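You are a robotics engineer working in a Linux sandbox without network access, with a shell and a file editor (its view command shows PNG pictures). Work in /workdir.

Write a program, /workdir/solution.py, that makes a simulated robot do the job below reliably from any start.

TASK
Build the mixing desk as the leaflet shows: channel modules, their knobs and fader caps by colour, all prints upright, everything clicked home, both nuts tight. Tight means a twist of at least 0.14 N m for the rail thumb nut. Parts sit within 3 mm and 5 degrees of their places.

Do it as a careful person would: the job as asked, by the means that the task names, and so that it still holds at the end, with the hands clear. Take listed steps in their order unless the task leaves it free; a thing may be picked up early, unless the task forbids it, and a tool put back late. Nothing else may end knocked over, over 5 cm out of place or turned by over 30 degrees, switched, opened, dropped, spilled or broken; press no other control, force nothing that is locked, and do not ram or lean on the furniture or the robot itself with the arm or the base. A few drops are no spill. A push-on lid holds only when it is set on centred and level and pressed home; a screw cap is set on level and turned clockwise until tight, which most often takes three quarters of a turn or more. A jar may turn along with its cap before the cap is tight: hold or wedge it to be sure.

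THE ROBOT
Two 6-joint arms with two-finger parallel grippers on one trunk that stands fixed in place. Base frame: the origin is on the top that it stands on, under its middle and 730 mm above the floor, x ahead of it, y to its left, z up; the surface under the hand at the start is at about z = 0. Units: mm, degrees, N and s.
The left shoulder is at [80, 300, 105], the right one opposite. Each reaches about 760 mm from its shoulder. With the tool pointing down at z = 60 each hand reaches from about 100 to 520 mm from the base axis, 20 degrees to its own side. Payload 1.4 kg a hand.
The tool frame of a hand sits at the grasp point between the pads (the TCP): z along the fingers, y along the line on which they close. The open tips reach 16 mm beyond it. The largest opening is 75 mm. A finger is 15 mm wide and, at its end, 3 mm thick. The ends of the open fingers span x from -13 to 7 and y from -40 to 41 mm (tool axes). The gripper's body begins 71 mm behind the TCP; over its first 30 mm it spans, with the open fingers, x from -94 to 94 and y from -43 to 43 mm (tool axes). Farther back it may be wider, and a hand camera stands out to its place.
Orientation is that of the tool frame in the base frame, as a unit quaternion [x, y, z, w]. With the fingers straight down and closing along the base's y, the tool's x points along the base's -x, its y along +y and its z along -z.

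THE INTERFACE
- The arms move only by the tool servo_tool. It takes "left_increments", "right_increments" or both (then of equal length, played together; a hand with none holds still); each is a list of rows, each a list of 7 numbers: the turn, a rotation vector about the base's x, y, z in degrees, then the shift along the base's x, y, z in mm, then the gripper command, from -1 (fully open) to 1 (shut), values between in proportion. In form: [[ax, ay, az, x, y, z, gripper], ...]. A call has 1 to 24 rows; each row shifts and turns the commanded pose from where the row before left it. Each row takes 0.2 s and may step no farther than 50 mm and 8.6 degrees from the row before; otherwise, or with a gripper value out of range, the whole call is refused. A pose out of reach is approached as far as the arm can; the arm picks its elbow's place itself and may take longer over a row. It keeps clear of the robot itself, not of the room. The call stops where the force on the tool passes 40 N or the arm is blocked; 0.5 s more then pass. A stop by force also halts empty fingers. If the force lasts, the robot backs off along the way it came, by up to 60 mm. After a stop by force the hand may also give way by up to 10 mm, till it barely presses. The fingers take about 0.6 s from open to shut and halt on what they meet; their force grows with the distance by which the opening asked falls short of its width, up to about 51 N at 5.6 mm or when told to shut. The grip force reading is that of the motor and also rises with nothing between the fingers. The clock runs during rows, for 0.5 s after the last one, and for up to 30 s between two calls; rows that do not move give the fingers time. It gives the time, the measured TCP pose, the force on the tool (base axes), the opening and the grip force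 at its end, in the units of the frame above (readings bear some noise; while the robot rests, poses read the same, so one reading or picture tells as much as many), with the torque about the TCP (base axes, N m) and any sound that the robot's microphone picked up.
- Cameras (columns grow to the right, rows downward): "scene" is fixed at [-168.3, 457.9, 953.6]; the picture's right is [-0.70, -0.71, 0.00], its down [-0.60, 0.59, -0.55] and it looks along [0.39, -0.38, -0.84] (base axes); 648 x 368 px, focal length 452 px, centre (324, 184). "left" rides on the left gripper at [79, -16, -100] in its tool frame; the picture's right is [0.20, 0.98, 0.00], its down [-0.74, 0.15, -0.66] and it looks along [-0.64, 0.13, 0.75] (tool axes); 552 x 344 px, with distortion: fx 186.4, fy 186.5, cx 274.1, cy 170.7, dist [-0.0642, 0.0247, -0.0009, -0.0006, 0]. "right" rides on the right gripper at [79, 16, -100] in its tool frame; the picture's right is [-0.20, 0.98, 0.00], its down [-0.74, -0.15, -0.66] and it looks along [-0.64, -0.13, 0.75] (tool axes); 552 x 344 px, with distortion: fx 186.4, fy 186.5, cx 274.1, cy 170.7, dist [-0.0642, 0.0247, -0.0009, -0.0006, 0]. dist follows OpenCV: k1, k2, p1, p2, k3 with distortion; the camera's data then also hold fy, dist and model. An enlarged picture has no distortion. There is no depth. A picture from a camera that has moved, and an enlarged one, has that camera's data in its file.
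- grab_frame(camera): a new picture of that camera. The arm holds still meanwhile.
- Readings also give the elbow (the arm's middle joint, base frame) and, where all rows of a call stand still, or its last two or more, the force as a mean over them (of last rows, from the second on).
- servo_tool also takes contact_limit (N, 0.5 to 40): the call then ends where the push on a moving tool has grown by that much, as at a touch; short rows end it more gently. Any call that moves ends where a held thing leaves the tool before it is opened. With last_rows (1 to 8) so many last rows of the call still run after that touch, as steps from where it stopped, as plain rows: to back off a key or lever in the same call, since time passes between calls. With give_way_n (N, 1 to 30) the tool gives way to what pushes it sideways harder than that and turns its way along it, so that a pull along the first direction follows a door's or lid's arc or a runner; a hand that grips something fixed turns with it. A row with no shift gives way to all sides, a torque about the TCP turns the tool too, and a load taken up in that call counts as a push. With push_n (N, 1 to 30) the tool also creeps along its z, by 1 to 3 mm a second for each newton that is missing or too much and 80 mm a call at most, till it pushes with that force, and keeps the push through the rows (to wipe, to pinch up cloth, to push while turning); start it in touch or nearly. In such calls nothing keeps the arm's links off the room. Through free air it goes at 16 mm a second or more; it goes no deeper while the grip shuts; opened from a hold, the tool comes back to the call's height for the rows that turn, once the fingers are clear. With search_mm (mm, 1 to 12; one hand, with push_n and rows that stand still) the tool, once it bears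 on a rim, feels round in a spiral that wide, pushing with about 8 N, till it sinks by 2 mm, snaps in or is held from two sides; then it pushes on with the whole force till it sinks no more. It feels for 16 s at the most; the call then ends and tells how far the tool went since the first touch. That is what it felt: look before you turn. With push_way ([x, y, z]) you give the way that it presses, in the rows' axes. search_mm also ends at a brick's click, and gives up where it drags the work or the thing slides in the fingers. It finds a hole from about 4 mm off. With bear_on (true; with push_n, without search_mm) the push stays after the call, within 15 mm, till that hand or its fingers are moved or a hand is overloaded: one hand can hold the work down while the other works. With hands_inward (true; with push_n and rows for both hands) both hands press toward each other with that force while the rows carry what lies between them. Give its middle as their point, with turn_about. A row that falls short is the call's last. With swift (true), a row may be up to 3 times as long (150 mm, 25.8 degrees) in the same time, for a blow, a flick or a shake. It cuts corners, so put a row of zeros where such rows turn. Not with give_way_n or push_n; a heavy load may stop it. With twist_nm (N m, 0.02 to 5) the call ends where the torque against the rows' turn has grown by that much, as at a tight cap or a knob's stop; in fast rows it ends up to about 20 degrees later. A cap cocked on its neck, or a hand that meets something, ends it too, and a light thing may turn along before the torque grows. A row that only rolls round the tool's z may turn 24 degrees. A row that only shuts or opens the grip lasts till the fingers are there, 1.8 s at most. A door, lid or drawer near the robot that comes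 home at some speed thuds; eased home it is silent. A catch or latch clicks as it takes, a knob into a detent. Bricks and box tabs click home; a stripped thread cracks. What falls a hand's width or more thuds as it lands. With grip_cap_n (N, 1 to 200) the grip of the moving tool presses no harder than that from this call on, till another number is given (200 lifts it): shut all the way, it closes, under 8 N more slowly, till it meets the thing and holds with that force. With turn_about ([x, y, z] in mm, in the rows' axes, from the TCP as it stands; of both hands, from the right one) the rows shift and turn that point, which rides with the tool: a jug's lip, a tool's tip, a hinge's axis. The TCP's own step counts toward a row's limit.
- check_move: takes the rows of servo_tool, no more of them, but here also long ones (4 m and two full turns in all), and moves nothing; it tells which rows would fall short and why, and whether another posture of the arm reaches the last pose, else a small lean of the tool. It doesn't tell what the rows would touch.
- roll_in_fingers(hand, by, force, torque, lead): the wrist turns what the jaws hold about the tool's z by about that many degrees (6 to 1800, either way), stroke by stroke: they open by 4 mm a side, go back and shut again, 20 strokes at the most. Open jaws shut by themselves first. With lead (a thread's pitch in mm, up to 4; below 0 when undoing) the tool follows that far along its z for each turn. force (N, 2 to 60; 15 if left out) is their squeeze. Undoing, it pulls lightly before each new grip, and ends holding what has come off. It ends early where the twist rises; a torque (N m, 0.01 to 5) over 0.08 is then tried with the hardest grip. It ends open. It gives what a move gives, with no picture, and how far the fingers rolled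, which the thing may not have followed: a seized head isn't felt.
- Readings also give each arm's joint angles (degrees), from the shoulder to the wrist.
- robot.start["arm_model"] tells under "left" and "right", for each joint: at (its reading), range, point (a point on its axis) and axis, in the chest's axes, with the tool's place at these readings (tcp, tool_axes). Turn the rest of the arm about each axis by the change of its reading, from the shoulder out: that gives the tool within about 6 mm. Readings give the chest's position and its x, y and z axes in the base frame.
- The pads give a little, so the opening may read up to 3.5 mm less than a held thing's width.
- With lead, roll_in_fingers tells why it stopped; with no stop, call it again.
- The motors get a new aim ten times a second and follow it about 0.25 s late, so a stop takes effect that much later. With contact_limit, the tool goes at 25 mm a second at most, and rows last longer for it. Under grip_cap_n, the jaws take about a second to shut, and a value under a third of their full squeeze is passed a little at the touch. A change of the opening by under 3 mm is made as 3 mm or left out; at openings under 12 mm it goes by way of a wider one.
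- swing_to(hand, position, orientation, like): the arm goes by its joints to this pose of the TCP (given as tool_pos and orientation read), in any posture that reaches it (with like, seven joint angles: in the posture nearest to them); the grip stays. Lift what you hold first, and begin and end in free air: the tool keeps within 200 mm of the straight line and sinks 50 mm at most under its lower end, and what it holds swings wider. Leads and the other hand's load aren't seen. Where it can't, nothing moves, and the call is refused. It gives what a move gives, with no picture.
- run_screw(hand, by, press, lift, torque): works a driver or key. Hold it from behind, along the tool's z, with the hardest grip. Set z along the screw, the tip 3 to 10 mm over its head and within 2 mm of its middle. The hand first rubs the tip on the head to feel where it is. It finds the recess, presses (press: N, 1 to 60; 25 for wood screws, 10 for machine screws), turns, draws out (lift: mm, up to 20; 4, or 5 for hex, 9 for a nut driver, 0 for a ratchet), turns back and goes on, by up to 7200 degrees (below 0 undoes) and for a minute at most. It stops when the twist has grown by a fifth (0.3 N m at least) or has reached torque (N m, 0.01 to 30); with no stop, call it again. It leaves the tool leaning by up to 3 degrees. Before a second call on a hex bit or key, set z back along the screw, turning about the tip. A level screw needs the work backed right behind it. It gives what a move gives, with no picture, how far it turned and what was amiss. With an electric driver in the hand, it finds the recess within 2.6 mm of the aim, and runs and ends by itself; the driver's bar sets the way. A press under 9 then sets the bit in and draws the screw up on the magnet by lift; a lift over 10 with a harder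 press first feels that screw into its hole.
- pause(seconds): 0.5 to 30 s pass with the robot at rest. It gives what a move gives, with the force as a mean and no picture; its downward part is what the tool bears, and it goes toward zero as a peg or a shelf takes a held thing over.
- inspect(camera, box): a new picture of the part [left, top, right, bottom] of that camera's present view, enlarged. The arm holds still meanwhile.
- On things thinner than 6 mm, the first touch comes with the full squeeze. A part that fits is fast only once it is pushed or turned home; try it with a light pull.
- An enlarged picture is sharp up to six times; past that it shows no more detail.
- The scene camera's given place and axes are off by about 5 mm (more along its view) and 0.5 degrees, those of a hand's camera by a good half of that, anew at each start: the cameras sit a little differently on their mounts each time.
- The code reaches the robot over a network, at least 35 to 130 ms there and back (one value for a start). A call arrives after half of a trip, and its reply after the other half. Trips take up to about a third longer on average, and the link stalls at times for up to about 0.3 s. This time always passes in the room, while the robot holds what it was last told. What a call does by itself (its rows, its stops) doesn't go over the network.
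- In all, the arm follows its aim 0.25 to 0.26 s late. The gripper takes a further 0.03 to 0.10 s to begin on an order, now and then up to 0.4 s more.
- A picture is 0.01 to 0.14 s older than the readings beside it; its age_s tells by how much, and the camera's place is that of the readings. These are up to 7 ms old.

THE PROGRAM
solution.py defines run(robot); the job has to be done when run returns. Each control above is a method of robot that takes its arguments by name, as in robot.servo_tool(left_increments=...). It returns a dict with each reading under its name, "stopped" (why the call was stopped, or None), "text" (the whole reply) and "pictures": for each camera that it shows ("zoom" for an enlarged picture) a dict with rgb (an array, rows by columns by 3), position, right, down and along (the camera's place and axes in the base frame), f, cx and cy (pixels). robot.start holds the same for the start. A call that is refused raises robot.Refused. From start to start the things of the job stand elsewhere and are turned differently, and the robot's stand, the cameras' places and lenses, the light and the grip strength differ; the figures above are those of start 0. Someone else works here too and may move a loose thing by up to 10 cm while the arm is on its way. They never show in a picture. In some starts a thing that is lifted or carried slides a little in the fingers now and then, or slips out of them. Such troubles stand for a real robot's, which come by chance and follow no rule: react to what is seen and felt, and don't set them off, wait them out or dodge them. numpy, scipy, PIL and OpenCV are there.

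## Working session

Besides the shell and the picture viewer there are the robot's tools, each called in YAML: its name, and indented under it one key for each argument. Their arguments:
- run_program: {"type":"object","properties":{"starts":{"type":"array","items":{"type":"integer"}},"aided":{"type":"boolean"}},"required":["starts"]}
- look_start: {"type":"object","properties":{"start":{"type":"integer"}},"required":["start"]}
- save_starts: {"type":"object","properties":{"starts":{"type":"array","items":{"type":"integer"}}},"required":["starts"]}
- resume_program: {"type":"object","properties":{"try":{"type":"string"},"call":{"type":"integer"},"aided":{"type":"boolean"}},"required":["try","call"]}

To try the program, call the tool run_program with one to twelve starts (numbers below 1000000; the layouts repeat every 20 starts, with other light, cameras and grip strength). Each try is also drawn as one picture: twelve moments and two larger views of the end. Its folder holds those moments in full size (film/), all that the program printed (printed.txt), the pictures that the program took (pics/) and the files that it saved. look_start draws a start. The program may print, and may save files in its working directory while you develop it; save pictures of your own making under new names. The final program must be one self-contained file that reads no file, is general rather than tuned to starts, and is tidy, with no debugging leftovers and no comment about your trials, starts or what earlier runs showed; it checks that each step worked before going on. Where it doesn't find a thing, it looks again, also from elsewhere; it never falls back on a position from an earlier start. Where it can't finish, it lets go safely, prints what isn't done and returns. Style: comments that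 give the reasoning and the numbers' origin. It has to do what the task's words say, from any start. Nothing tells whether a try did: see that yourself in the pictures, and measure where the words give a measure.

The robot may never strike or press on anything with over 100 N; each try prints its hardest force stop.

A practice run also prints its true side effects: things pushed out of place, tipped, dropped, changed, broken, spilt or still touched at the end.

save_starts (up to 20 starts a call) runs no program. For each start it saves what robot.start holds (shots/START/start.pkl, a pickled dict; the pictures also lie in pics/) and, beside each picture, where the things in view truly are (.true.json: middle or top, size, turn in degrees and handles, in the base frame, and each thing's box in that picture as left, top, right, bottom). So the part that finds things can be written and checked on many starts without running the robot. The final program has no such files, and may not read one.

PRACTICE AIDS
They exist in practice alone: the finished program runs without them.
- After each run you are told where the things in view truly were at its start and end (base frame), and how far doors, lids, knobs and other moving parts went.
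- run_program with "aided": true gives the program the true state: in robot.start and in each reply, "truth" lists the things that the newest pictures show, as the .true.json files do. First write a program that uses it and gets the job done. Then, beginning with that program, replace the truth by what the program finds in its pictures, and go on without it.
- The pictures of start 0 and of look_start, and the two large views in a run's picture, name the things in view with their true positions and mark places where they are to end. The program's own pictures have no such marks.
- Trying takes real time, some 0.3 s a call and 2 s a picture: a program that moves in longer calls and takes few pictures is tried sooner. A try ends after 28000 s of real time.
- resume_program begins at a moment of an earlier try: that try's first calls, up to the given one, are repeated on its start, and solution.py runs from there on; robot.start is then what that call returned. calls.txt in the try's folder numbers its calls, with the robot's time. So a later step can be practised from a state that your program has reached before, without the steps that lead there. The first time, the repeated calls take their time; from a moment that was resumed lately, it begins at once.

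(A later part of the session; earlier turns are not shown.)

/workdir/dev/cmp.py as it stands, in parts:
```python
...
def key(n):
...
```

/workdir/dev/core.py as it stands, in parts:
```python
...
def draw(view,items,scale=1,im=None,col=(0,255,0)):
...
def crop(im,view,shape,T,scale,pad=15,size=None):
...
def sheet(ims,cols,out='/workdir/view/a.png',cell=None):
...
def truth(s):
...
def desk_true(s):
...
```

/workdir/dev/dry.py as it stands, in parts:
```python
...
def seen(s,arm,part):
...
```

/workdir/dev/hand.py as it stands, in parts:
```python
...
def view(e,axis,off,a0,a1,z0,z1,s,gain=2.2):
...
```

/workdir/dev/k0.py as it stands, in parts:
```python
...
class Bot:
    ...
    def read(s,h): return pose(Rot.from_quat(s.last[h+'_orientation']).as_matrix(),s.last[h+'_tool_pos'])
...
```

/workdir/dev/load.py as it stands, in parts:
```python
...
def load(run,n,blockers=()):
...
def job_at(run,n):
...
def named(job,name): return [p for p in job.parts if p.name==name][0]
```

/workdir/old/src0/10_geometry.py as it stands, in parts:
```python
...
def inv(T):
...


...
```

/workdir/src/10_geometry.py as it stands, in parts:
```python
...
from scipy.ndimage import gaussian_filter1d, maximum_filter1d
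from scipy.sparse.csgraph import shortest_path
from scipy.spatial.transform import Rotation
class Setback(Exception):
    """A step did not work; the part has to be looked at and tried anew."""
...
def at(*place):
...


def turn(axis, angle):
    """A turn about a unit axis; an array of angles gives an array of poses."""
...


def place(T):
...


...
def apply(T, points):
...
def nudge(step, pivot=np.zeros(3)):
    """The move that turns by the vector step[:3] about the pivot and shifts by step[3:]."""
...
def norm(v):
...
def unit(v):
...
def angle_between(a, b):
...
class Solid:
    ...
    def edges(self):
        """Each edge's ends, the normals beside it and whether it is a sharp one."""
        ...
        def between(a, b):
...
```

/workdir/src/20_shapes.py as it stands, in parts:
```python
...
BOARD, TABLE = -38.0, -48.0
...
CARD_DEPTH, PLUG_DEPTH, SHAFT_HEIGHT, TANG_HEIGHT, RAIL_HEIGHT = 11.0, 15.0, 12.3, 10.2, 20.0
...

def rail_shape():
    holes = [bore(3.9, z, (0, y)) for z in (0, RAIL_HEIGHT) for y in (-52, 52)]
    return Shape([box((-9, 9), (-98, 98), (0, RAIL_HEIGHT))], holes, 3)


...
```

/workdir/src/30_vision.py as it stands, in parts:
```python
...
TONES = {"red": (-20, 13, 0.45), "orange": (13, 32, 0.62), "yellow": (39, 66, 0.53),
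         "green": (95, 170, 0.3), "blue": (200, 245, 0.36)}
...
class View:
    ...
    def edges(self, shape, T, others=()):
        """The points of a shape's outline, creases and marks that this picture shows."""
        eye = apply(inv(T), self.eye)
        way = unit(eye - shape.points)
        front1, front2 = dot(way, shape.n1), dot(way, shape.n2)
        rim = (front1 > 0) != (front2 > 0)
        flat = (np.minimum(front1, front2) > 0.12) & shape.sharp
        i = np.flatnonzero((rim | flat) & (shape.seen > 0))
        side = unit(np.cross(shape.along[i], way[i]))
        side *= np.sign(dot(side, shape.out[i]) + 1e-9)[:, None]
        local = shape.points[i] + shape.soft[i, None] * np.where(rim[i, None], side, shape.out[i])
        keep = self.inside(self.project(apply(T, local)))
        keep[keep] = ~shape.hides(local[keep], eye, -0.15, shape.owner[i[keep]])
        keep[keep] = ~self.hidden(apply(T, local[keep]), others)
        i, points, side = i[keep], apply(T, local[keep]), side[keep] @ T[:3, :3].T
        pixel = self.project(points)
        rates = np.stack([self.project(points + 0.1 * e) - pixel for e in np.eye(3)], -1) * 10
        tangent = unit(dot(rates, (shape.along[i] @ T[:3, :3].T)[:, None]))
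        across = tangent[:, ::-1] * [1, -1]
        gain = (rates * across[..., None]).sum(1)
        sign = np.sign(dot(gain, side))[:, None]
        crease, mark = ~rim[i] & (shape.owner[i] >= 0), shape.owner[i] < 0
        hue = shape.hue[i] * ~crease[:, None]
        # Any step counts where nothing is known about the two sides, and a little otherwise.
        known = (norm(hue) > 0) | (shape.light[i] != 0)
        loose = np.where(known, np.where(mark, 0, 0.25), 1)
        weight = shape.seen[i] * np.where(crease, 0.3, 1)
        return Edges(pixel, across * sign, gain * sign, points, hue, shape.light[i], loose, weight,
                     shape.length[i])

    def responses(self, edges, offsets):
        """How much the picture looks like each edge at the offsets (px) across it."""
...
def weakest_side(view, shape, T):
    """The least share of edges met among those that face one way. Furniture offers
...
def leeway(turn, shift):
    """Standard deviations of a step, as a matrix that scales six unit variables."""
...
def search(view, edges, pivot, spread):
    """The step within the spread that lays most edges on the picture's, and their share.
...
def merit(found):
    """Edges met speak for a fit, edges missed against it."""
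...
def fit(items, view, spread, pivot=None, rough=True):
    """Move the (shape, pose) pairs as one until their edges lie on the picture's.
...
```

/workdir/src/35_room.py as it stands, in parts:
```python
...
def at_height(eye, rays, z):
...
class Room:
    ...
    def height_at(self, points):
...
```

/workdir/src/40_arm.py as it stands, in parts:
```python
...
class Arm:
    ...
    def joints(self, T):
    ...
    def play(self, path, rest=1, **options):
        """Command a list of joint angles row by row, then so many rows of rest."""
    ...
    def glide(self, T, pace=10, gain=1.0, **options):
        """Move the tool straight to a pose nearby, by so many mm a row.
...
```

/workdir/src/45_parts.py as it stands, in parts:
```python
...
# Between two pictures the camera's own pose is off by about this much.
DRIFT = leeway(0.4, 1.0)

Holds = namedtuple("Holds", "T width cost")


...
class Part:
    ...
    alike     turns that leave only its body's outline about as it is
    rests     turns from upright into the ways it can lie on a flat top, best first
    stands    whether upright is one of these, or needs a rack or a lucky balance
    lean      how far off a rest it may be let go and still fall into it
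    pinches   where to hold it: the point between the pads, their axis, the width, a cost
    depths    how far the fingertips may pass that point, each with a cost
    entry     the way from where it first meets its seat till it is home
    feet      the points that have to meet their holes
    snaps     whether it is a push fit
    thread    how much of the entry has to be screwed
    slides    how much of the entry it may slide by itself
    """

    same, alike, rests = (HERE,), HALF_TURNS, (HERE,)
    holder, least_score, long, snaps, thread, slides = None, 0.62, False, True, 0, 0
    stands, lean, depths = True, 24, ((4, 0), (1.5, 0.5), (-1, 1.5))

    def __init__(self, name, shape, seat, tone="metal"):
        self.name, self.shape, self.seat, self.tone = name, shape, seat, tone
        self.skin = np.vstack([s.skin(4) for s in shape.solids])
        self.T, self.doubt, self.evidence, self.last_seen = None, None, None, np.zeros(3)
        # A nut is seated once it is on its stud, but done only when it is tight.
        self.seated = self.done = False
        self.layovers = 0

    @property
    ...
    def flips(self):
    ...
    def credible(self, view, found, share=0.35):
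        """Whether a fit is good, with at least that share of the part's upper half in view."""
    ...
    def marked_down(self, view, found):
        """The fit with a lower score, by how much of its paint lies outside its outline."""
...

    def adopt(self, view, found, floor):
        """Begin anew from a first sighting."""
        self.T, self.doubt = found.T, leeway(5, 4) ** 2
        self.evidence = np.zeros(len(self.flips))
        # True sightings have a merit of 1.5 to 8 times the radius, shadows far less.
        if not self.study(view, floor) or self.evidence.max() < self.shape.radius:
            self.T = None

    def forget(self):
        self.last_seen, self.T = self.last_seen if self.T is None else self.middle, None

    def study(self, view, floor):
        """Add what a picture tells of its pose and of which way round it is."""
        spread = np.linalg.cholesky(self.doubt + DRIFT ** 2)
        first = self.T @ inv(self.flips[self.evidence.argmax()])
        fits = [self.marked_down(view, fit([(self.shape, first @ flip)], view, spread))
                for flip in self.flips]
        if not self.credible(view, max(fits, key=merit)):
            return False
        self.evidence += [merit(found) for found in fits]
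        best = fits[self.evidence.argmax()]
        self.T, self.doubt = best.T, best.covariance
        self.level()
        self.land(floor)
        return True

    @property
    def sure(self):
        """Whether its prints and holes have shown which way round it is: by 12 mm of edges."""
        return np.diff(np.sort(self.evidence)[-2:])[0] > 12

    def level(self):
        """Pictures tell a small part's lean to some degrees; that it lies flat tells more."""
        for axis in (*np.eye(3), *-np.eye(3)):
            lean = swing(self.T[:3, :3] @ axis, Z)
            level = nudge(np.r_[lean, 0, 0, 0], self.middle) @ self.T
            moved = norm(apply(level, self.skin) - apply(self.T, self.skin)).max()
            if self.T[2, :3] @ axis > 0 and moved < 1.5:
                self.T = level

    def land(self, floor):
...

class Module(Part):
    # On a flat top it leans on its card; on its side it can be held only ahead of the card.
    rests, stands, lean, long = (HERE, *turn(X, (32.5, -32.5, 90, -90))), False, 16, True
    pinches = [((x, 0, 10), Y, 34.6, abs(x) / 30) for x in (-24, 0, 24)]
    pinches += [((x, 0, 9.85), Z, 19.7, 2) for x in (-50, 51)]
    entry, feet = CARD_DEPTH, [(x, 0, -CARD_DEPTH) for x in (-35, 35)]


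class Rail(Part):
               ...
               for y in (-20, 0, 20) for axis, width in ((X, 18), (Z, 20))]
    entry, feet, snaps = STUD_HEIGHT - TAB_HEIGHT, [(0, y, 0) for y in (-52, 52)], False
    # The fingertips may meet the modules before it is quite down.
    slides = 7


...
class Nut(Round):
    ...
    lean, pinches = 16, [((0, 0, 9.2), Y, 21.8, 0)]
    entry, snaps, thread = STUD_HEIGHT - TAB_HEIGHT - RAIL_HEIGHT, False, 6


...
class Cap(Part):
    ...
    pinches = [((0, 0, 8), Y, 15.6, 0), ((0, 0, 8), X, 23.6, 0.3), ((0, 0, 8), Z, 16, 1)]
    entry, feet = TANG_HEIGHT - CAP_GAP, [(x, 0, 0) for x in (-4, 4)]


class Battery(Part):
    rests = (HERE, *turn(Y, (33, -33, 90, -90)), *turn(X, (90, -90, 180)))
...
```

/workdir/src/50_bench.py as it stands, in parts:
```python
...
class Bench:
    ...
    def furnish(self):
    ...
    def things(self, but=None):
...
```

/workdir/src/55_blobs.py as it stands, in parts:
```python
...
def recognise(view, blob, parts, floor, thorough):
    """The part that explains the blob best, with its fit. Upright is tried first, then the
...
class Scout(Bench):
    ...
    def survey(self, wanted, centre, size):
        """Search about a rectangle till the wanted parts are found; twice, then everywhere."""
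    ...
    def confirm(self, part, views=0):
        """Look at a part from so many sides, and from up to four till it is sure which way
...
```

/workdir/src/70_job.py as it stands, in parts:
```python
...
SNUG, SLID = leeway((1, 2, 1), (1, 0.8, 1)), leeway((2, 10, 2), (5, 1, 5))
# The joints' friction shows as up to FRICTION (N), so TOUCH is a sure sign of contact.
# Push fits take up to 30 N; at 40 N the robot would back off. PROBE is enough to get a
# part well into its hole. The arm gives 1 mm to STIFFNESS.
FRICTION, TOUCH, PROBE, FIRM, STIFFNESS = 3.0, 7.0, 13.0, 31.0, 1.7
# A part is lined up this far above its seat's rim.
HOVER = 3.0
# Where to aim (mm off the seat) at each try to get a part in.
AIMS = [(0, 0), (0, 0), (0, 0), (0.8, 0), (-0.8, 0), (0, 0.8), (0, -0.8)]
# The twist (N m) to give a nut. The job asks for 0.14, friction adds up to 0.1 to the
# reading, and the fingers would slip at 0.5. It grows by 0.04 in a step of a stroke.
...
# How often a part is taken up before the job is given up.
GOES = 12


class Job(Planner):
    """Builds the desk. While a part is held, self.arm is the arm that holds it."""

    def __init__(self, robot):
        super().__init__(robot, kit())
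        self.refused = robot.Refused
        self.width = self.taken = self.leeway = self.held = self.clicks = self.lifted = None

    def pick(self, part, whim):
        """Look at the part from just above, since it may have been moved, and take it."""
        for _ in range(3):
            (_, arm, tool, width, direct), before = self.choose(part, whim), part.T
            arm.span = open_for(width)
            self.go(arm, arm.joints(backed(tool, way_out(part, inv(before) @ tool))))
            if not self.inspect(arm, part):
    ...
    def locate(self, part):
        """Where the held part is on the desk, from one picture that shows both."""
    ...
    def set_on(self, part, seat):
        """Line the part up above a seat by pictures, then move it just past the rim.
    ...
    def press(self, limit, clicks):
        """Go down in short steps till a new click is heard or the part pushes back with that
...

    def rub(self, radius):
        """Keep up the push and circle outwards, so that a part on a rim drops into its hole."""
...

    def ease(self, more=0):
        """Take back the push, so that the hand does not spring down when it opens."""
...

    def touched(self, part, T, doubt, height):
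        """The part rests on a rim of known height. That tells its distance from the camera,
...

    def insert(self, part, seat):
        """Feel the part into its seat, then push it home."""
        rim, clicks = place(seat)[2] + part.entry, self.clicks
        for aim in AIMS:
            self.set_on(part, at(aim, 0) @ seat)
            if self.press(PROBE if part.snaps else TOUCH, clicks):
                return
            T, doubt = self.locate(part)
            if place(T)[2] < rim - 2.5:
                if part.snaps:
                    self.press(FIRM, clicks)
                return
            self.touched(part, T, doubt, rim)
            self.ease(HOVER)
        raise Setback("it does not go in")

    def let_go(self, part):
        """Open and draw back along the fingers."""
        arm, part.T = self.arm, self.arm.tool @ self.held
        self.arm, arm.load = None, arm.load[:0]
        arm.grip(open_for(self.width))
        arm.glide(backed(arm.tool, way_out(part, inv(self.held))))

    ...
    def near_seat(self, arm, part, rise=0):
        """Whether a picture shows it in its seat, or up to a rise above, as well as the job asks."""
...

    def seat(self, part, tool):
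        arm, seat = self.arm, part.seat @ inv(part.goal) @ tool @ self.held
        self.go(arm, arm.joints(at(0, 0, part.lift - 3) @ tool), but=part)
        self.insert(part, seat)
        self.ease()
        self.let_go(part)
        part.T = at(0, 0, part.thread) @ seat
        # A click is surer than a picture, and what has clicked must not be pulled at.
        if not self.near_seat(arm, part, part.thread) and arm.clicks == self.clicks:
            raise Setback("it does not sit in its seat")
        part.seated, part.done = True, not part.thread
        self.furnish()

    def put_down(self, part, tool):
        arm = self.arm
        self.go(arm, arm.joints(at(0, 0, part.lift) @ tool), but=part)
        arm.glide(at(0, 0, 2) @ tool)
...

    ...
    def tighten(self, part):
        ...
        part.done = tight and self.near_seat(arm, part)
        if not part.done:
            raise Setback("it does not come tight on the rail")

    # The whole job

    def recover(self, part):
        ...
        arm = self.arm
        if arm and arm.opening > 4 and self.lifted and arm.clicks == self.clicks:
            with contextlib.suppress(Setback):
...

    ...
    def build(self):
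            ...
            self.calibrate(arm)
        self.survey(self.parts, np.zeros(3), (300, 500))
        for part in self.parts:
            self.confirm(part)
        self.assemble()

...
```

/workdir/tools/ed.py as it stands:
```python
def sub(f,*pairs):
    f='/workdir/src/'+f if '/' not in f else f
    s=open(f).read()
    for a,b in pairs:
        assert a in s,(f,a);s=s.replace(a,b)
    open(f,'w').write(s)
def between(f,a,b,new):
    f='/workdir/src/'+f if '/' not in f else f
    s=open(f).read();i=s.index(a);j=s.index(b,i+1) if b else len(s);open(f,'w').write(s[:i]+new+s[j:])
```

View /workdir/view/a.png

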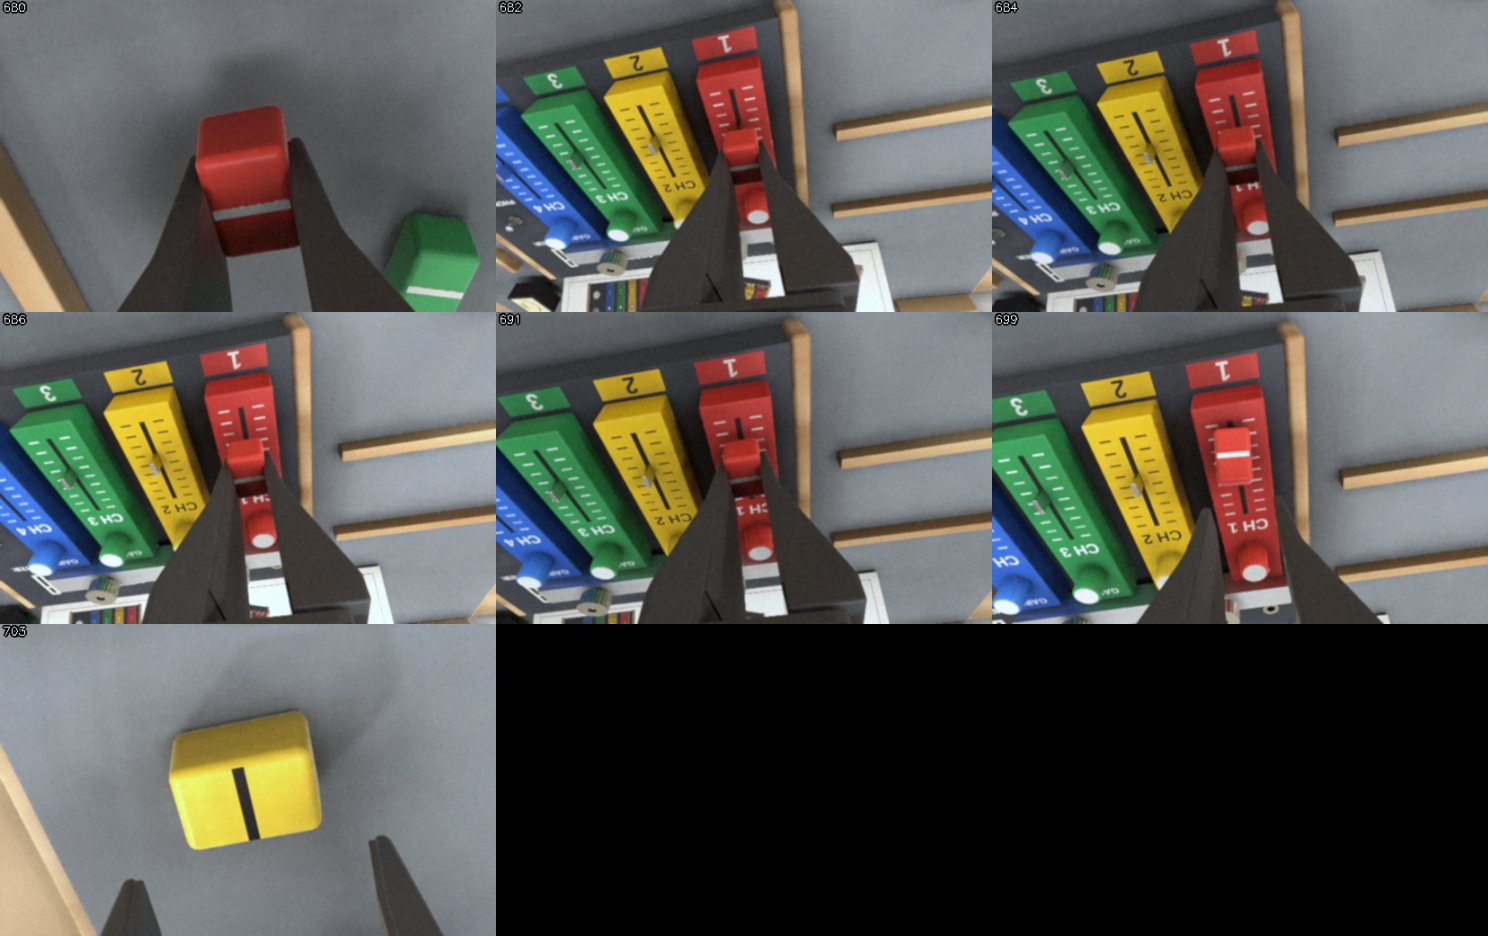

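```bash
cd /workdir; cp -r src /workdir/bak_025
cat > /tmp/e1.py <<'E'
from ed import *
J='src/70_job.py'
between(J,'# Where to aim (mm off','# The twist (N m)','''# How often a part is set on before it is put down and taken anew.
TRIES = 8
''')
sub(J,('''# The joints' friction shows as up to FRICTION (N), so TOUCH is a sure sign of contact.
# Push fits take up to 30 N; at 40 N the robot would back off. PROBE is enough to get a
# part well into its hole. The arm gives 1 mm to STIFFNESS.
FRICTION, TOUCH, PROBE, FIRM, STIFFNESS = 3.0, 7.0, 13.0, 31.0, 1.7''','''# The joints' friction shows as up to FRICTION (N), so TOUCH is a sure sign of contact.
# PROBE gets a part past the chamfer of its hole. The arm gives 1 mm to STIFFNESS.
FRICTION, TOUCH, PROBE, STIFFNESS = 3.0, 6.5, 13.0, 1.7'''),
('''GOES = 12

''','''GOES = 12


def likeliest(misses):
    """How far off its place in the pictures a hole most likely is, given where it is not.

    The pictures err by about 0.8 mm, and a hole catches what comes within 1.2 mm.
    """
    holes = 0.8 * CHANCE[:, :2]

    def caught(points):
        return np.exp(-(norm(holes[:, None] - points) / 1.2) ** 2)

    odds = np.prod(1 - 0.9 * caught(np.reshape(misses, (-1, 2))), axis=1)
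    return holes[(odds @ caught(holes)).argmax()]

'''))
between(J,'    def rub(self','    def ease(self','''    def slide(self, way):
        """Keep up the push and lean a part that rests on a rim that way, till it drops.

        Friction holds it back till the command is some 5 mm ahead.
        """
        arm = self.arm
        start, aim = place(arm.tool), arm.aim
        for _ in range(4):
            arm.glide(at(2.2 * unit(way), 0) @ arm.tool)
            gone = place(arm.tool) - start
            if gone[2] < -1.2 or gone[:2] @ unit(way) > norm(way) + 1.5:
                break
        arm.play([aim])

''')
between(J,'    def insert(self','    def let_go(self','''    def insert(self, part, seat):
        """Feel the part into its seat; a push fit is then pushed on till it clicks."""
        rim, misses = place(seat)[2] + part.entry, []
        for _ in range(TRIES):
            self.set_on(part, at(likeliest(misses), 0) @ seat)
            for first in (True, False):
                if self.press(PROBE if part.push and not first else TOUCH, self.clicks):
                    return
                T, doubt = self.locate(part)
                misses.append((place(T) - place(seat))[:2])
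                if place(T)[2] < rim - 2.5:
                    if not part.push or self.press(part.push, self.clicks):
                        return
                    break
                self.touched(part, T, doubt, rim)
                # Feet that are far from the fingertips would be left behind.
                if first and norm(apply(self.held, part.feet).mean(0) - TIP * Z) < 30:
                    self.slide(likeliest(misses) - misses[-1])
            self.ease(rim + HOVER - place(T)[2])
        raise Setback("it does not go in")

''')
between(J,'    def seat(self','    def put_down(self','''    def seat(self, part, tool):
        arm, seat = self.arm, part.seat @ inv(part.goal) @ tool @ self.held
        self.go(arm, arm.joints(at(0, 0, part.lift - 3) @ tool), but=part)
        try:
            self.insert(part, seat)
        finally:
            # Only the click tells that a push fit is home; no picture is fine enough.
            part.seated = part.done = bool(part.push) and arm.clicks > self.clicks
        self.ease()
        self.let_go(part)
        part.T = at(0, 0, part.thread) @ seat
        if not (self.near_seat(arm, part, part.thread) or part.done):
            raise Setback("it does not sit in its seat")
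        part.seated, part.done = True, not part.thread

''')
sub(J,("if arm and arm.opening > 4 and self.lifted and arm.clicks == self.clicks:","if arm and arm.opening > 4 and self.lifted and not part.seated:"),
("""            if not part.done:
                raise Setback(f"the {part.name} could not be fitted")
""","""            if not part.done:
                raise Setback(f"the {part.name} could not be fitted")
            self.furnish()
"""),
("""        self.survey(self.parts, np.zeros(3), (300, 500))
        for part in self.parts:
            self.confirm(part)
""","""        self.survey(self.parts, np.zeros(3), (300, 600), SEARCHES[:2])
"""))
P='src/45_parts.py'
sub(P,("    snaps     whether it is a push fit\n","    push      the most force (N) to push it home with, or 0 if it is no push fit\n"),
("    holder, least_score, long, snaps, thread, slides = None, 0.62, False, True, 0, 0\n",
 "    # Push fits take up to 30 N; at 40 N the robot would back off.\n    holder, least_score, long, push, thread, slides = None, 0.62, False, 31, 0, 0\n"),
("entry, feet, snaps = STUD_HEIGHT - TAB_HEIGHT, [(0, y, 0) for y in (-52, 52)], False","entry, feet, push = STUD_HEIGHT - TAB_HEIGHT, [(0, y, 0) for y in (-52, 52)], 0"),
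("entry, snaps, thread = STUD_HEIGHT - TAB_HEIGHT - RAIL_HEIGHT, False, 6","entry, push, thread = STUD_HEIGHT - TAB_HEIGHT - RAIL_HEIGHT, 0, 6"),
("""    entry, feet = TANG_HEIGHT - CAP_GAP, [(x, 0, 0) for x in (-4, 4)]
""","""    entry, feet = TANG_HEIGHT - CAP_GAP, [(x, 0, 0) for x in (-4, 4)]
    # It clicks at about 10 N; if it is stuck, much more would roll it off its tang.
    push = 17
"""))
E
PYTHONPATH=tools python /tmp/e1.py; grep -n snaps src/*.py dev/*.py; sed -n '/^class Shape/,$p' src/10_geometry.py; sed -n '/^class Solid/,/def edges/p' src/10_geometry.py
```

```text
dev/cmp.py:12:        if not first(run): print(run,'no snapshot');continue
dev/dry.py:1:"""dry.py RUN.. : plan the whole job from the first snapshot, with a perfect robot"""
dev/dry.py:23:    s.arm.glide(at(0,0,p.entry+3)@seat@inv(s.held));say(f'S{htilt(s.arm.tool)}',f'v{seen(s,s.arm,p)}' if p.name in('battery','aerial','meter') else '');s.arm.glide(seat@inv(s.held));s.arm.clicks+=p.snaps
dev/sp.py:1:"""sp.py RUN:n:part|x,y,z ... crop about part with the snapshot's pose drawn"""
dev/tracer.py:37:    s.arms[0].play([s.arms[0].aim],rest=0);snapshot(s,p.name)
dev/tracer.py:41:def snapshot(job,tag):
dev/tracer.py:44:    os.makedirs('s',exist_ok=True);pickle.dump(d,open(f's/{Proxy.n:04d}.pkl','wb'));log('snapshot',Proxy.n,tag)
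class Shape:
    """Solids and marks, with points spread along all their edges."""

    def __init__(self, solids, marks=(), pitch=2.0):
        self.solids, self.marks = solids, marks
        rows = []

        def spread_along(a, b, *features):
            count = max(1, round(norm(b - a) / pitch))
            for t in (np.arange(count) + 0.5) / count:
                rows.append((a + t * (b - a), unit(b - a), norm(b - a) / count, *features))

        for index, s in enumerate(solids):
            for a, b, n1, n2, sharp in s.edges():
                spread_along(a, b, n1, n2, unit(n1 + n2), sharp and s.soft < 1, s.hue, 0,
                             s.soft, s.seen, index)
        for mark in marks:
            ring = np.array(mark.outline, float)
            face = unit(np.cross(ring[1] - ring[0], ring[2] - ring[1]))
            for a, b in zip(ring, np.roll(ring, -1, 0)):
                spread_along(a, b, face, face, unit(np.cross(b - a, face)), True, mark.hue,
                             mark.light, 0, 1, -1)
        (self.points, self.along, self.length, self.n1, self.n2, self.out, self.sharp, self.hue,
         self.light, self.soft, self.seen, self.owner) = (np.array(c) for c in zip(*rows))
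        self.corners = np.vstack([s.corners for s in solids])
        self.balls = np.array([[*s.centre, s.radius] for s in solids])
        self.centre = solids[0].centre
        self.radius = max(norm(s.corners - self.centre).max() + s.soft for s in solids)

    def hides(self, points, eye, margin, owner=-1):
        """Which points it hides from the eye; a solid does not hide its own edges."""
        hidden = np.zeros(len(points), bool)
        to_solids = self.balls[:, :3] - eye
        passes = (dot(to_solids, to_solids) - (unit(points - eye) @ to_solids.T) ** 2
                  < (self.balls[:, 3] + abs(margin)) ** 2)
        for index in np.flatnonzero(passes.any(0)):
            near = passes[:, index] & ~hidden & (owner != index)
            hidden[near] = self.solids[index].hides(points[near], eye, margin)
        return hidden

    def gaps(self, points):
        return np.min([s.gaps(points) for s in self.solids], 0)
class Solid:
    """A convex body between two anticlockwise rings of points.

    hue: the paint's colour direction, if it has one. soft: the radius by which
    its edges are rounded beyond the rings. seen: how far its edges can be
    trusted to show in a picture (0: it only hides things and is in the way).
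    """

    def __init__(self, lower, upper, hue=NO_HUE, soft=0.0, seen=1.0):
        self.lower, self.upper = np.array(lower, float), np.array(upper, float)
        self.hue, self.soft, self.seen = hue, soft, seen
        self.corners = np.vstack([self.lower, self.upper])
        sides = unit(np.cross(np.roll(self.lower, -1, 0) - self.lower, self.upper - self.lower))
        axis = unit(np.cross(self.lower[1] - self.lower[0], self.lower[2] - self.lower[1]))
        self.normals = np.vstack([sides, -axis, axis])
        anchors = np.vstack([self.lower, self.lower[0], self.upper[0]])
        self.offsets = dot(self.normals, anchors) + soft
        self.centre = self.corners.mean(0)
        self.radius = norm(self.corners - self.centre).max() + soft
        self.hull = self.skin(max(self.radius / 8, 3))

    def edges(self):
```

```bash
cd /workdir; cat > /tmp/e2.py <<'E'
from ed import *
sub('src/10_geometry.py',('''    """Solids and marks, with points spread along all their edges."""

    def __init__(self, solids, marks=(), pitch=2.0):
        self.solids, self.marks = solids, marks''','''    """Solids and marks, with points spread along all their edges.

    creases: how well an edge between two faces shows, against one of the outline.
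    """

    def __init__(self, solids, marks=(), pitch=2.0, creases=0.3):
        self.solids, self.marks, self.creases = solids, marks, creases'''),
("from scipy.sparse","from scipy.optimize import linprog\nfrom scipy.sparse"))
sub('src/30_vision.py',("np.where(crease, 0.3, 1)","np.where(crease, shape.creases, 1)"))
sub('src/20_shapes.py',('''def rail_shape():
''','''def rail_shape():
    """Its flanks mirror the table, so that its top face shows better than its outline."""
'''),("(0, RAIL_HEIGHT))], holes, 3)","(0, RAIL_HEIGHT))], holes, 3, creases=1.5)"))
P='src/45_parts.py'
between(P,'    def adopt(self','class Module(Part)','''    def adopt(self, view, found, floor):
        """Begin anew from a first sighting."""
        self.T, self.doubt, self.bearings = found.T, leeway(5, 4) ** 2, []
        self.evidence = np.zeros(len(self.flips))
        # True sightings have a merit of 1.5 to 8 times the radius, shadows far less.
        if not self.study(view, floor) or self.evidence.max() < self.shape.radius:
            self.T = None

    def forget(self):
        self.last_seen, self.T = self.last_seen if self.T is None else self.middle, None

    def study(self, view, floor):
        """Add what a picture tells of its pose and of which way round it is."""
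        spread = np.linalg.cholesky(self.doubt + DRIFT ** 2)
        first = self.T @ inv(self.flips[self.evidence.argmax()])
        fits = [self.marked_down(view, self.refit(view, first @ flip, spread, floor))
                for flip in self.flips]
        if not self.credible(view, max(fits, key=merit)):
            return False
        self.evidence += [merit(found) for found in fits]
        best = fits[self.evidence.argmax()]
        self.T, self.doubt = best.T, best.covariance
        return True

    def refit(self, view, T, spread, floor):
        """A picture tells little of a part's distance and lean; that it rests on something
        tells more. Only where that fits worse may it lean on what is not in the map."""
        free = fit([(self.shape, T)], view, spread)
        resting = fit([(self.shape, self.settled(free.T, view.eye, floor))], view, RESTING)
        return resting if merit(resting) > 0.85 * merit(free) else free

    def settled(self, T, eye, floor):
        """The pose that it would sink into while its middle stays on the line of sight."""
        for _ in range(4):
            points, middle = apply(T, self.skin), apply(T, self.shape.centre)
            # The map makes things wider than they are, and the part may seem nearer to them.
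            below = np.min([floor.height_at(points + 3 * aside) for aside in (X, Y, -X, -Y)], 0)
            # Each point rises with two leans (by degree) and with the middle.
            rises = np.c_[np.radians(np.cross(points - middle, Z))[:, :2], np.ones(len(points))]
            *leans, rise = linprog(Z, -rises, points[:, 2] - below,
                                   bounds=[(-6, 6), (-6, 6), (None, None)]).x
            shift = at_height(eye, middle - eye, middle[2] + rise) - middle
            T = nudge(np.r_[leans, 0, shift], middle) @ T
        return T

    @property
    def sure(self):
        """Whether it has shown clearly, and its prints and holes have told which way round
        it is by 12 mm of edges. Four further looks have to do in any case."""
        second, best = np.sort(self.evidence)[-2:]
        return best > max(second + 12, 4 * self.shape.radius) or len(self.bearings) >= 4


''')
sub(P,('''DRIFT = leeway(0.4, 1.0)
''','''DRIFT = leeway(0.4, 1.0)
# How far a part that rests on a known surface may be from its pose in the map.
RESTING = leeway((0.6, 0.6, 3), (2, 2, 1))
'''),("""        self.layovers = 0
""","""        # How often it has been put down, and from which sides it has been looked at.
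        self.layovers, self.bearings = 0, []
"""))
E
PYTHONPATH=tools python /tmp/e2.py; sed -i 's/+=p.snaps/+=bool(p.push)/' dev/dry.py
cat > dev/sight.py <<'E'
"""re-run recognise+adopt on the pictures of first sightings; errors against truth"""
import sys,re;sys.path.insert(0,'/workdir/dev')
from load import *
from cmp import first,key
only=sys.argv[2].split(',') if len(sys.argv)>2 else None
for d in sorted(glob.glob(f'/workdir/runs/{sys.argv[1]}')):
    run=os.path.basename(d);s=int(run.split('start')[1])
    if not first(run): continue
    n0=first(run)[0];job=job_at(run,n0);TR=[(key(t['name']),apply(inv(desk_true(s)),np.array(t['centre'],float)),t['tilt']) for t in truth(s)];seen={};out=[]
    for l in open(d+'/log.txt'):
        m=re.search(r'c(\d+)\] study (.*?) (\d+) True \[(.*?)\] tilt (\S+)',l)
        if m and int(m[1])<=n0 and m[2] not in seen: seen[m[2]]=(int(m[3]),np.array(m[4].split(),float),float(m[5]))
    for name,(n,old,otilt) in seen.items():
        if only and not any(o in name for o in only): continue
        p=named(job,name);c=[t for t in TR if t[0]==name or t[0]=='nut' and 'nut' in name]
        v=load(run,n,job.things(but=p));keep=p.T
        way=0 if p.T is None else np.degrees(np.arctan2(*p.T[1::-1,np.ptp(p.shape.corners,axis=0).argmax()]))
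        b=Blob(p.tone if p.tone in TONES else None,at_height(v.eye,old-v.eye,BOARD),way,p.shape.radius*.9)
        t0=time.time();q,f=recognise(v,b,[p],job.floor,False)
        if q: p.adopt(v,f,job.floor)
        if not q or p.T is None: out.append(f'{name}: none');p.T=keep;continue
        off=apply(p.T,(p.shape.corners.min(0)+p.shape.corners.max(0))/2);tl=angle_between(p.T[:3,2],Z);e=''
        if c:
            t=min(c,key=lambda t:norm(t[1]-off));e=off-t[1];bad=norm(e)>4.5 or abs(tl-t[2])>4
            if bad or only: out.append(f'{name} c{n}: err {e.round()} (old {(old+off-p.middle-t[1]).round()}) tilt {tl:.0f}/{t[2]} (old {otilt:.0f}) ev {np.sort(p.evidence)[::-1][:2].round()} r{p.evidence.max()/p.shape.radius:.1f}')
        elif norm(p.middle-old)>3 or abs(tl-otilt)>4: out.append(f'{name} c{n}: moved {(p.middle-old).round()} tilt {tl:.0f} (old {otilt:.0f}) r{p.evidence.max()/p.shape.radius:.1f}')
        out.append(None if only else f'#{p.evidence.max()/p.shape.radius:.1f}');p.T=keep
    print(run,' '.join(o[1:] for o in out if o and o[0]=='#'));[print('   ',o) for o in out if o and o[0]!='#']
E
export OMP_NUM_THREADS=1; python dev/sight.py '023*' rail > /tmp/s1.txt & python dev/sight.py '024*' rail > /tmp/s2.txt; wait; cat /tmp/s1.txt /tmp/s2.txt | paste - - | sed 's/  */ /g'
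```

```text
023_start0 	 rail c49: err [-1. 1. 0.] (old [1. 1. 3.]) tilt 0/0 (old 2) ev [330. 292.] r3.3
023_start1 	 rail c55: err [-1. 1. 0.] (old [-0. 1. 2.]) tilt 0/0 (old 2) ev [301. 281.] r3.0
023_start11 	 rail c106: err [-1. 2. 0.] (old [-3. 2. 1.]) tilt 0/0 (old 11) ev [309. 303.] r3.1
023_start14 	 rail c100: err [-1. 1. 0.] (old [-1. 0. 0.]) tilt 0/0 (old 0) ev [382. 325.] r3.9
023_start18 	 rail: none
023_start6 	 rail c47: err [-2. -0. -0.] (old [-2. -0. 0.]) tilt 4/5 (old 4) ev [453. 388.] r4.6
024_start22 	 rail c70: err [-2. -2. -3.] (old [-2. 0. -0.]) tilt 6/0 (old 1) ev [255. 249.] r2.6
024_start23 	 rail c68: err [-6. 3. -4.] (old [-13. 17. -21.]) tilt 100/0 (old 90) ev [248. 237.] r2.5
024_start25 	 rail c54: err [-2. -1. -0.] (old [-9. -4. -9.]) tilt 5/6 (old 9) ev [391. 301.] r4.0
024_start27 	 rail c48: err [-3. 0. -1.] (old [-3. 0. -0.]) tilt 6/7 (old 4) ev [377. 320.] r3.8
024_start28 	 rail c57: err [-1. 0. 0.] (old [-5. 0. -1.]) tilt 0/0 (old 20) ev [314. 295.] r3.2
024_start29 	 rail c46: err [-1. 0. 0.] (old [-5. -1. -3.]) tilt 0/0 (old 19) ev [362. 302.] r3.7
024_start32 	 rail: none
024_start33 	 rail c82: err [-3. 0. -1.] (old [ -9. -2. -12.]) tilt 6/7 (old 0) ev [283. 282.] r2.9
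024_start35 	 rail c77: err [-2. -0. -1.] (old [ 3. -13. -18.]) tilt 11/12 (old 16) ev [244. 209.] r2.5
024_start36 	 rail c61: err [-3. 0. -2.] (old [-3. -0. 1.]) tilt 5/6 (old 95) ev [222. 179.] r2.2
024_start44 	 rail c45: err [-4. -0. -3.] (old [-4. 0. -3.]) tilt 165/90 (old 165) ev [305. 299.] r3.1
```

```bash
cd /workdir; grep 'study rail' runs/023_start18/log.txt | head -3 | cut -c1-120; cat > /tmp/a.py <<'E'
import sys;sys.path.insert(0,'/workdir/dev')
from load import *
from cmp import first
ims=[]
import re
n18=int(re.search(r'study rail (\d+) True',open('runs/023_start18/log.txt').read())[1])
for run,n in (('023_start18',n18),('024_start22',70),('024_start23',68),('024_start44',45)):
    job=job_at(run,first(run)[0]);p=named(job,'rail');v=load(run,n,job.things(but=p))
    t=[t for t in truth(int(run.split('start')[1])) if 'clamp' in t['name']][0];c=apply(inv(desk_true(int(run.split('start')[1]))),np.array(t['centre'],float))
    T=p.settled(at(c)@turn(Z,t['yaw']-90)@turn(Y,90*(t['tilt']>45))@at(-p.shape.centre),v.eye,job.floor)
    f=fit([(p.shape,T)],v,RESTING);g=fit([(p.shape,f.T)],v,leeway(3,4));print(run,f.score,merit(f),apply(f.T,p.shape.centre)-c,'free',g.score,merit(g),angle_between(g.T[:3,2],Z),weakest_side(v,p.shape,f.T))
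    ims+=[crop(draw(v,[],3),v,p.shape,f.T,3,30),crop(draw(v,[(p.shape,f.T)],3),v,p.shape,f.T,3,30)]
sheet(ims,4,cell=(380,330))
E
python /tmp/a.py
```

```text
[  223 c111] study rail 103 True [-202.3  110.3  -31.1] tilt 91.1 ev [180. 182.]
[  224 c112] study rail 112 True [-201.8  107.3  -31.2] tilt 90.9 ev [222. 366.]
[  481 c271] study rail 271 True [-201.2  109.5  -36.5] tilt 90.8 ev [505. 554.]
023_start18 0.6927223002289531 121.59387917936075 [-2.85  0.95 -1.45] free 0.943962961077037 189.2936445790734 3.5786255229904076 0.7764347524301973
024_start22 0.768043832938104 192.43467026806698 [-2.29 -0.14 -1.05] free 0.9050665599794039 255.50921226550378 5.709509266727084 0.918615578207669
024_start23 0.8893853342096328 235.52455970244267 [-3.93  0.94 -0.27] free 0.9571578526904263 266.9484898004348 4.4193851748552415 0.9718286824583011
024_start44 0.8033264689170219 299.10121533738106 [-0.07  0.14  0.1 ] free 0.8048062634341702 302.1346957593018 91.78669890213044 0.815359238033856
```

View /workdir/view/a.png

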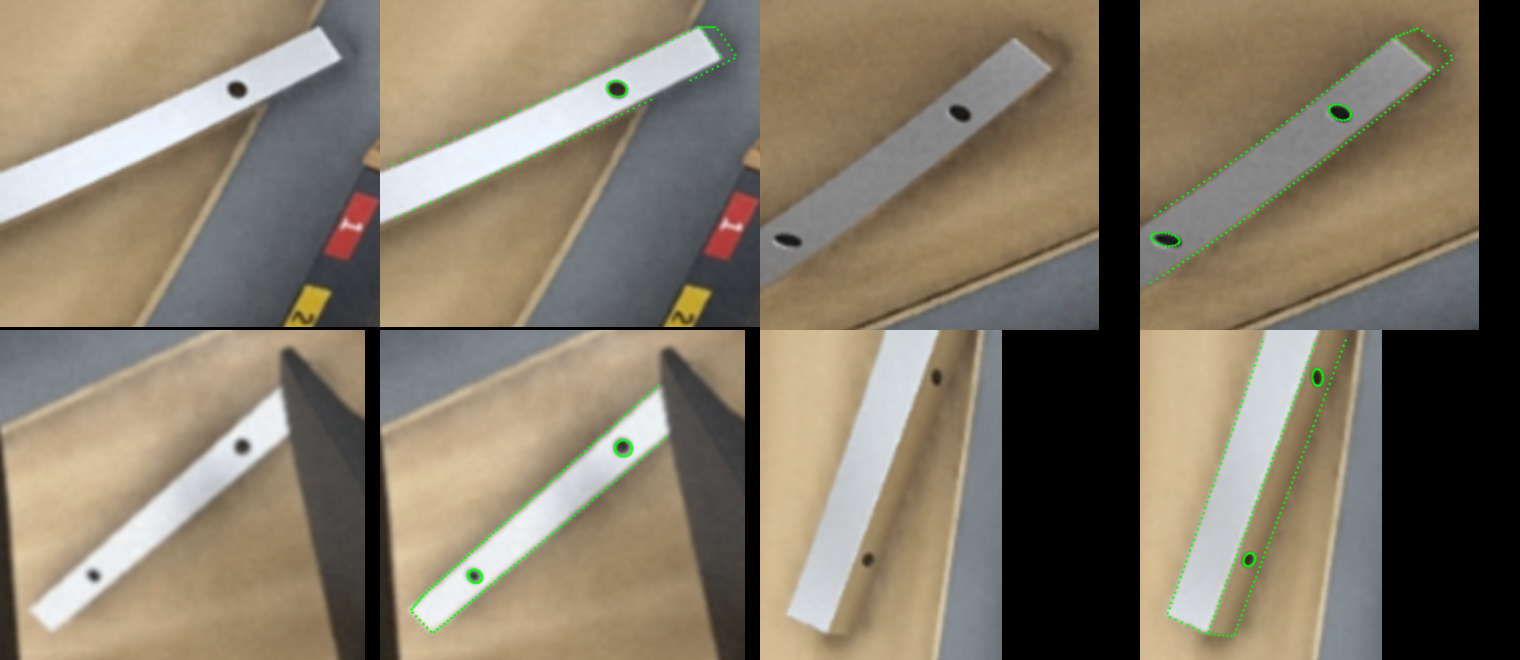

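```bash
cd /workdir; grep -n -B1 -A3 'Mark =' src/*.py; grep -n -A4 'def bore' src/20_shapes.py; cat > /tmp/e3.py <<'E'
from ed import *
sub('src/10_geometry.py',('''    creases: how well an edge between two faces shows, against one of the outline.
    """

    def __init__(self, solids, marks=(), pitch=2.0, creases=0.3):
        self.solids, self.marks, self.creases = solids, marks, creases''','''    mirrors: whether its flanks mirror the table, so that only its top shows well.
    """

    def __init__(self, solids, marks=(), pitch=2.0, mirrors=False):
        self.solids, self.marks, self.mirrors = solids, marks, mirrors'''))
sub('src/30_vision.py',("""        weight = shape.seen[i] * np.where(crease, shape.creases, 1)
""","""        weight = shape.seen[i] * np.where(crease, 0.3, 1)
        if shape.mirrors:
            rise = np.maximum(shape.n1[i] @ T[2, :3], shape.n2[i] @ T[2, :3])
            weight = np.where(mark, 3, np.interp(rise, (0.3, 0.7), (0.2, 1)))
"""))
sub('src/20_shapes.py',('''    """Its flanks mirror the table, so that its top face shows better than its outline."""
''',''),("creases=1.5","mirrors=True"))
E
PYTHONPATH=tools python /tmp/e3.py;export OMP_NUM_THREADS=1; python dev/sight.py '023*' rail > /tmp/s1.txt & python dev/sight.py '024*' rail > /tmp/s2.txt; wait; cat /tmp/s1.txt /tmp/s2.txt | paste - - | sed 's/  */ /g'
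```

```text
src/10_geometry.py-174-# outside, and whether it is lighter (1) or darker (-1) than its ground.
src/10_geometry.py:175:Mark = namedtuple("Mark", "outline hue light", defaults=(NO_HUE, 0))
src/10_geometry.py-176-
src/10_geometry.py-177-
src/10_geometry.py-178-class Shape:
44:def bore(radius, z, middle=(0, 0)):
45-    """The mouth of a hole: on the underside at z = 0, else on top."""
46-    return Mark(circle(radius, z, middle)[::1 if z else -1], light=-1)
47-
48-
023_start0 	 rail c49: err [-1. 0. -0.] (old [1. 1. 3.]) tilt 0/0 (old 2) ev [289. 208.] r2.9
023_start1 	 rail c55: err [-2. 1. 0.] (old [-1. 1. 2.]) tilt 0/0 (old 2) ev [245. 186.] r2.5
023_start11 	 rail c106: err [-2. 2. 0.] (old [-3. 2. 1.]) tilt 0/0 (old 11) ev [298. 232.] r3.0
023_start14 	 rail c100: err [-1. 1. 0.] (old [-1. 1. 0.]) tilt 0/0 (old 0) ev [306. 231.] r3.1
023_start18 	 rail: none
023_start6 	 rail c47: err [-2. -0. -0.] (old [-2. -0. 0.]) tilt 4/5 (old 4) ev [349. 210.] r3.5
024_start22 	 rail c70: err [-1. 1. -0.] (old [-2. 0. -1.]) tilt 1/0 (old 1) ev [176. 99.] r1.8
024_start23 	 rail c68: err [-3. 1. -0.] (old [-14. 17. -21.]) tilt 0/0 (old 90) ev [195. 145.] r2.0
024_start25 	 rail c54: err [-3. -1. -0.] (old [-9. -4. -9.]) tilt 5/6 (old 9) ev [331. 216.] r3.3
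024_start27 	 rail c48: err [-3. 0. -1.] (old [-3. 0. -0.]) tilt 6/7 (old 4) ev [285. 154.] r2.9
024_start28 	 rail c57: err [-1. 0. 0.] (old [-5. 0. -1.]) tilt 0/0 (old 20) ev [288. 196.] r2.9
024_start29 	 rail c46: err [-1. 0. -0.] (old [-5. -0. -3.]) tilt 0/0 (old 19) ev [335. 206.] r3.4
024_start32 	 rail c88: err [ 248. -320. -2.] (old [ 258. -321. -6.]) tilt 169/8 (old 2) ev [150. 118.] r1.5
024_start33 	 rail c82: err [-3. 0. -1.] (old [ -9. -2. -12.]) tilt 6/7 (old 0) ev [311. 218.] r3.1
024_start35 	 rail c77: err [-3. -0. -1.] (old [ 3. -13. -18.]) tilt 10/12 (old 16) ev [285. 229.] r2.9
024_start36 	 rail c61: err [-2. 1. -1.] (old [-3. -0. 1.]) tilt 5/6 (old 95) ev [194. 120.] r2.0
024_start44 	 rail c45: err [-1. 0. -0.] (old [-4. 0. -3.]) tilt 91/90 (old 165) ev [287. 166.] r2.9
```

```bash
cd /workdir; PYTHONPATH=tools python -c "
from ed import *
sub('src/45_parts.py',('(turn(Y, 90),), (HERE, turn(Y, 90))','(turn(Y, 90),), (HERE, turn(Y, -90))'))"; export OMP_NUM_THREADS=1; time (python dev/sight.py '02[34]_start*[02468]' > /tmp/s1.txt & python dev/sight.py '02[34]_start*[13579]' > /tmp/s2.txt; wait); cat /tmp/s1.txt /tmp/s2.txt | sed 's/  */ /g; s/\. / /g; s/\.\]/]/g'
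```

```text
023_start0 3.7 5.7 2.9 3.9 5.5 2.9 1.7 5.1 8.6 4.2 3.7 4.9 4.2 4.6 3.9 4.9 4.3 4.3 4.6 4.0
 battery c123: err [-2 -4 -9] (old [-2 -1 -3]) tilt 25/28 (old 28) ev [159 121] r4.0
023_start14 4.3 5.0 8.5 1.8 5.7 6.1 4.2 3.7 6.2 6.1 5.3 5.5 4.4 3.6 3.8 3.7 3.6 4.6 3.1 2.7
 battery c86: moved [-1 3 3] tilt 1 (old 0) r5.5
023_start18 6.5 4.8 6.3 5.5 3.0 4.4 5.6 6.1 5.1 4.8 4.5 4.5 4.0 4.5 4.1 4.6 4.4 1.9
 aerial: none
 yellow module c97: err [-1 1 1] (old [-1 1 1]) tilt 7/0 (old 7) ev [404 188] r4.8
 rail c103: err [ -8 -4 -22] (old [-1 4 -0]) tilt 87/6 (old 91) ev [191 145] r1.9
 meter: none
023_start6 6.2 5.9 6.0 3.5 5.5 4.9 9.7 4.7 4.7 1.7 5.2 3.5 4.2 4.7 3.1 3.5 4.3 3.5 4.7 4.6
024_start22 4.0 5.1 2.9 5.4 3.9 5.0 3.4 3.8 3.8 4.8 1.8 4.7 5.5 4.5 4.3 2.3 5.7 6.0 9.5
 aerial: none
024_start28 5.0 5.5 4.9 3.7 3.5 3.1 2.9 2.8 1.7 4.0 2.7 2.9 4.2 4.4 5.0 3.8 4.7 2.5
 yellow fader cap c81: err [ -65 -710 3] (old [ -65 -710 4]) tilt 89/0 (old 90) ev [45 45] r2.9
 meter: none
024_start32 6.4 5.5 5.7 4.8 4.8 1.8 5.4 3.6 5.2 1.5 4.4 5.1 4.5 4.4 3.7 3.2 4.8 4.6 9.3 5.5
 battery c81: err [ 2 -2 -4] (old [ 4 -3 -6]) tilt 1/0 (old 0) ev [215 122] r5.4
 rail c88: err [ 248 -320 -2] (old [ 258 -321 -6]) tilt 11/8 (old 2) ev [150 118] r1.5
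024_start36 4.7 5.1 5.9 8.7 1.8 4.5 5.1 4.8 4.8 2.0 3.3 3.6 3.9 2.8 4.3 1.7 4.1 5.3 4.6 2.6
 green fader cap c63: err [-3 6 -4] (old [-3 4 -1]) tilt 30/29 (old 30) ev [73 47] r4.8
 right nut c84: err [-1 -1 1] (old [-0 -1 2]) tilt 6/0 (old 180) ev [49 38] r4.1
 yellow knob c91: err [-2 -2 5] (old [-1 -2 4]) tilt 0/0 (old 0) ev [64 18] r5.3
024_start44 5.8 5.0 4.5 2.9 3.9 5.0 5.3 9.8 1.9 1.7 4.0 4.7 4.9 3.4 4.7 4.8 3.7 4.9 3.5 4.6
 right nut c71: err [-1 -1 7] (old [-0 -1 3]) tilt 177/0 (old 0) ev [48 46] r4.0
023_start1 5.5 5.3 2.5 4.3 2.5 3.1 4.3 4.2 3.5 3.8 5.0 6.0 4.8 4.2 5.8 1.8 3.2 5.7 8.1
 yellow module: none
 blue module c55: err [-2 0 1] (old [-2 -0 2]) tilt 5/0 (old 5) ev [213 114] r2.5
023_start11 5.2 4.4 6.1 5.8 5.8 7.2 1.7 4.7 2.3 4.4 3.9 4.4 4.6 3.0 4.2 4.5 3.7 3.9 4.9 3.8
024_start23 6.2 4.9 5.3 4.7 3.3 3.6 4.8 4.0 3.1 4.0 2.0 1.2 4.1 4.4 4.3 8.0 4.4 2.4 5.8 3.0
 aerial c79: moved [-5 0 1] tilt 4 (old 4) r1.2
024_start25 5.8 4.4 4.7 4.1 3.3 4.8 3.4 4.8 4.8 2.8 1.8 2.6 8.6 5.4 3.7 3.0 5.9 5.7 3.6 3.3
 right nut c104: err [ 1 -0 1] (old [0 0 4]) tilt 168/0 (old 12) ev [44 42] r3.7
024_start27 5.7 5.0 4.8 6.1 2.9 5.0 5.0 9.4 4.4 3.6 4.2 2.6 3.6 4.3 4.7 3.6 4.6 4.8 2.7
 yellow knob c50: err [-2 2 3] (old [-2 2 4]) tilt 1/0 (old 0) ev [61 10] r5.0
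 aerial: none
 yellow fader cap c79: err [ 1 6 -5] (old [ 0 5 -5]) tilt 34/32 (old 146) ev [40 40] r2.6
024_start29 4.8 3.7 3.4 4.4 3.9 5.8 5.2 5.9 1.8 6.2 9.1 4.4 5.0 2.7 4.0 4.4 4.3 4.6 4.1 3.8
 green module c98: err [-0 5 -2] (old [-0 5 -3]) tilt 85/83 (old 85) ev [316 185] r3.8
024_start33 6.3 5.3 6.0 6.0 4.8 9.4 1.8 6.0 4.6 1.7 4.5 3.8 4.9 3.8 4.7 4.7 3.3 3.1 2.4 4.3
024_start35 5.1 2.8 5.0 3.2 5.4 3.6 5.0 3.9 4.1 4.9 4.3 2.9 4.4 3.9 1.8 5.8 8.5 4.1 2.8
 yellow module c48: err [-0 6 -2] (old [-0 7 -2]) tilt 10/0 (old 10) ev [235 137] r2.8
 yellow fader cap c65: err [-2 4 1] (old [-3 4 1]) tilt 0/0 (old 0) ev [59 40] r3.9
 master knob: none
real	1m3.178s
user	1m56.483s
sys	0m0.350s
```

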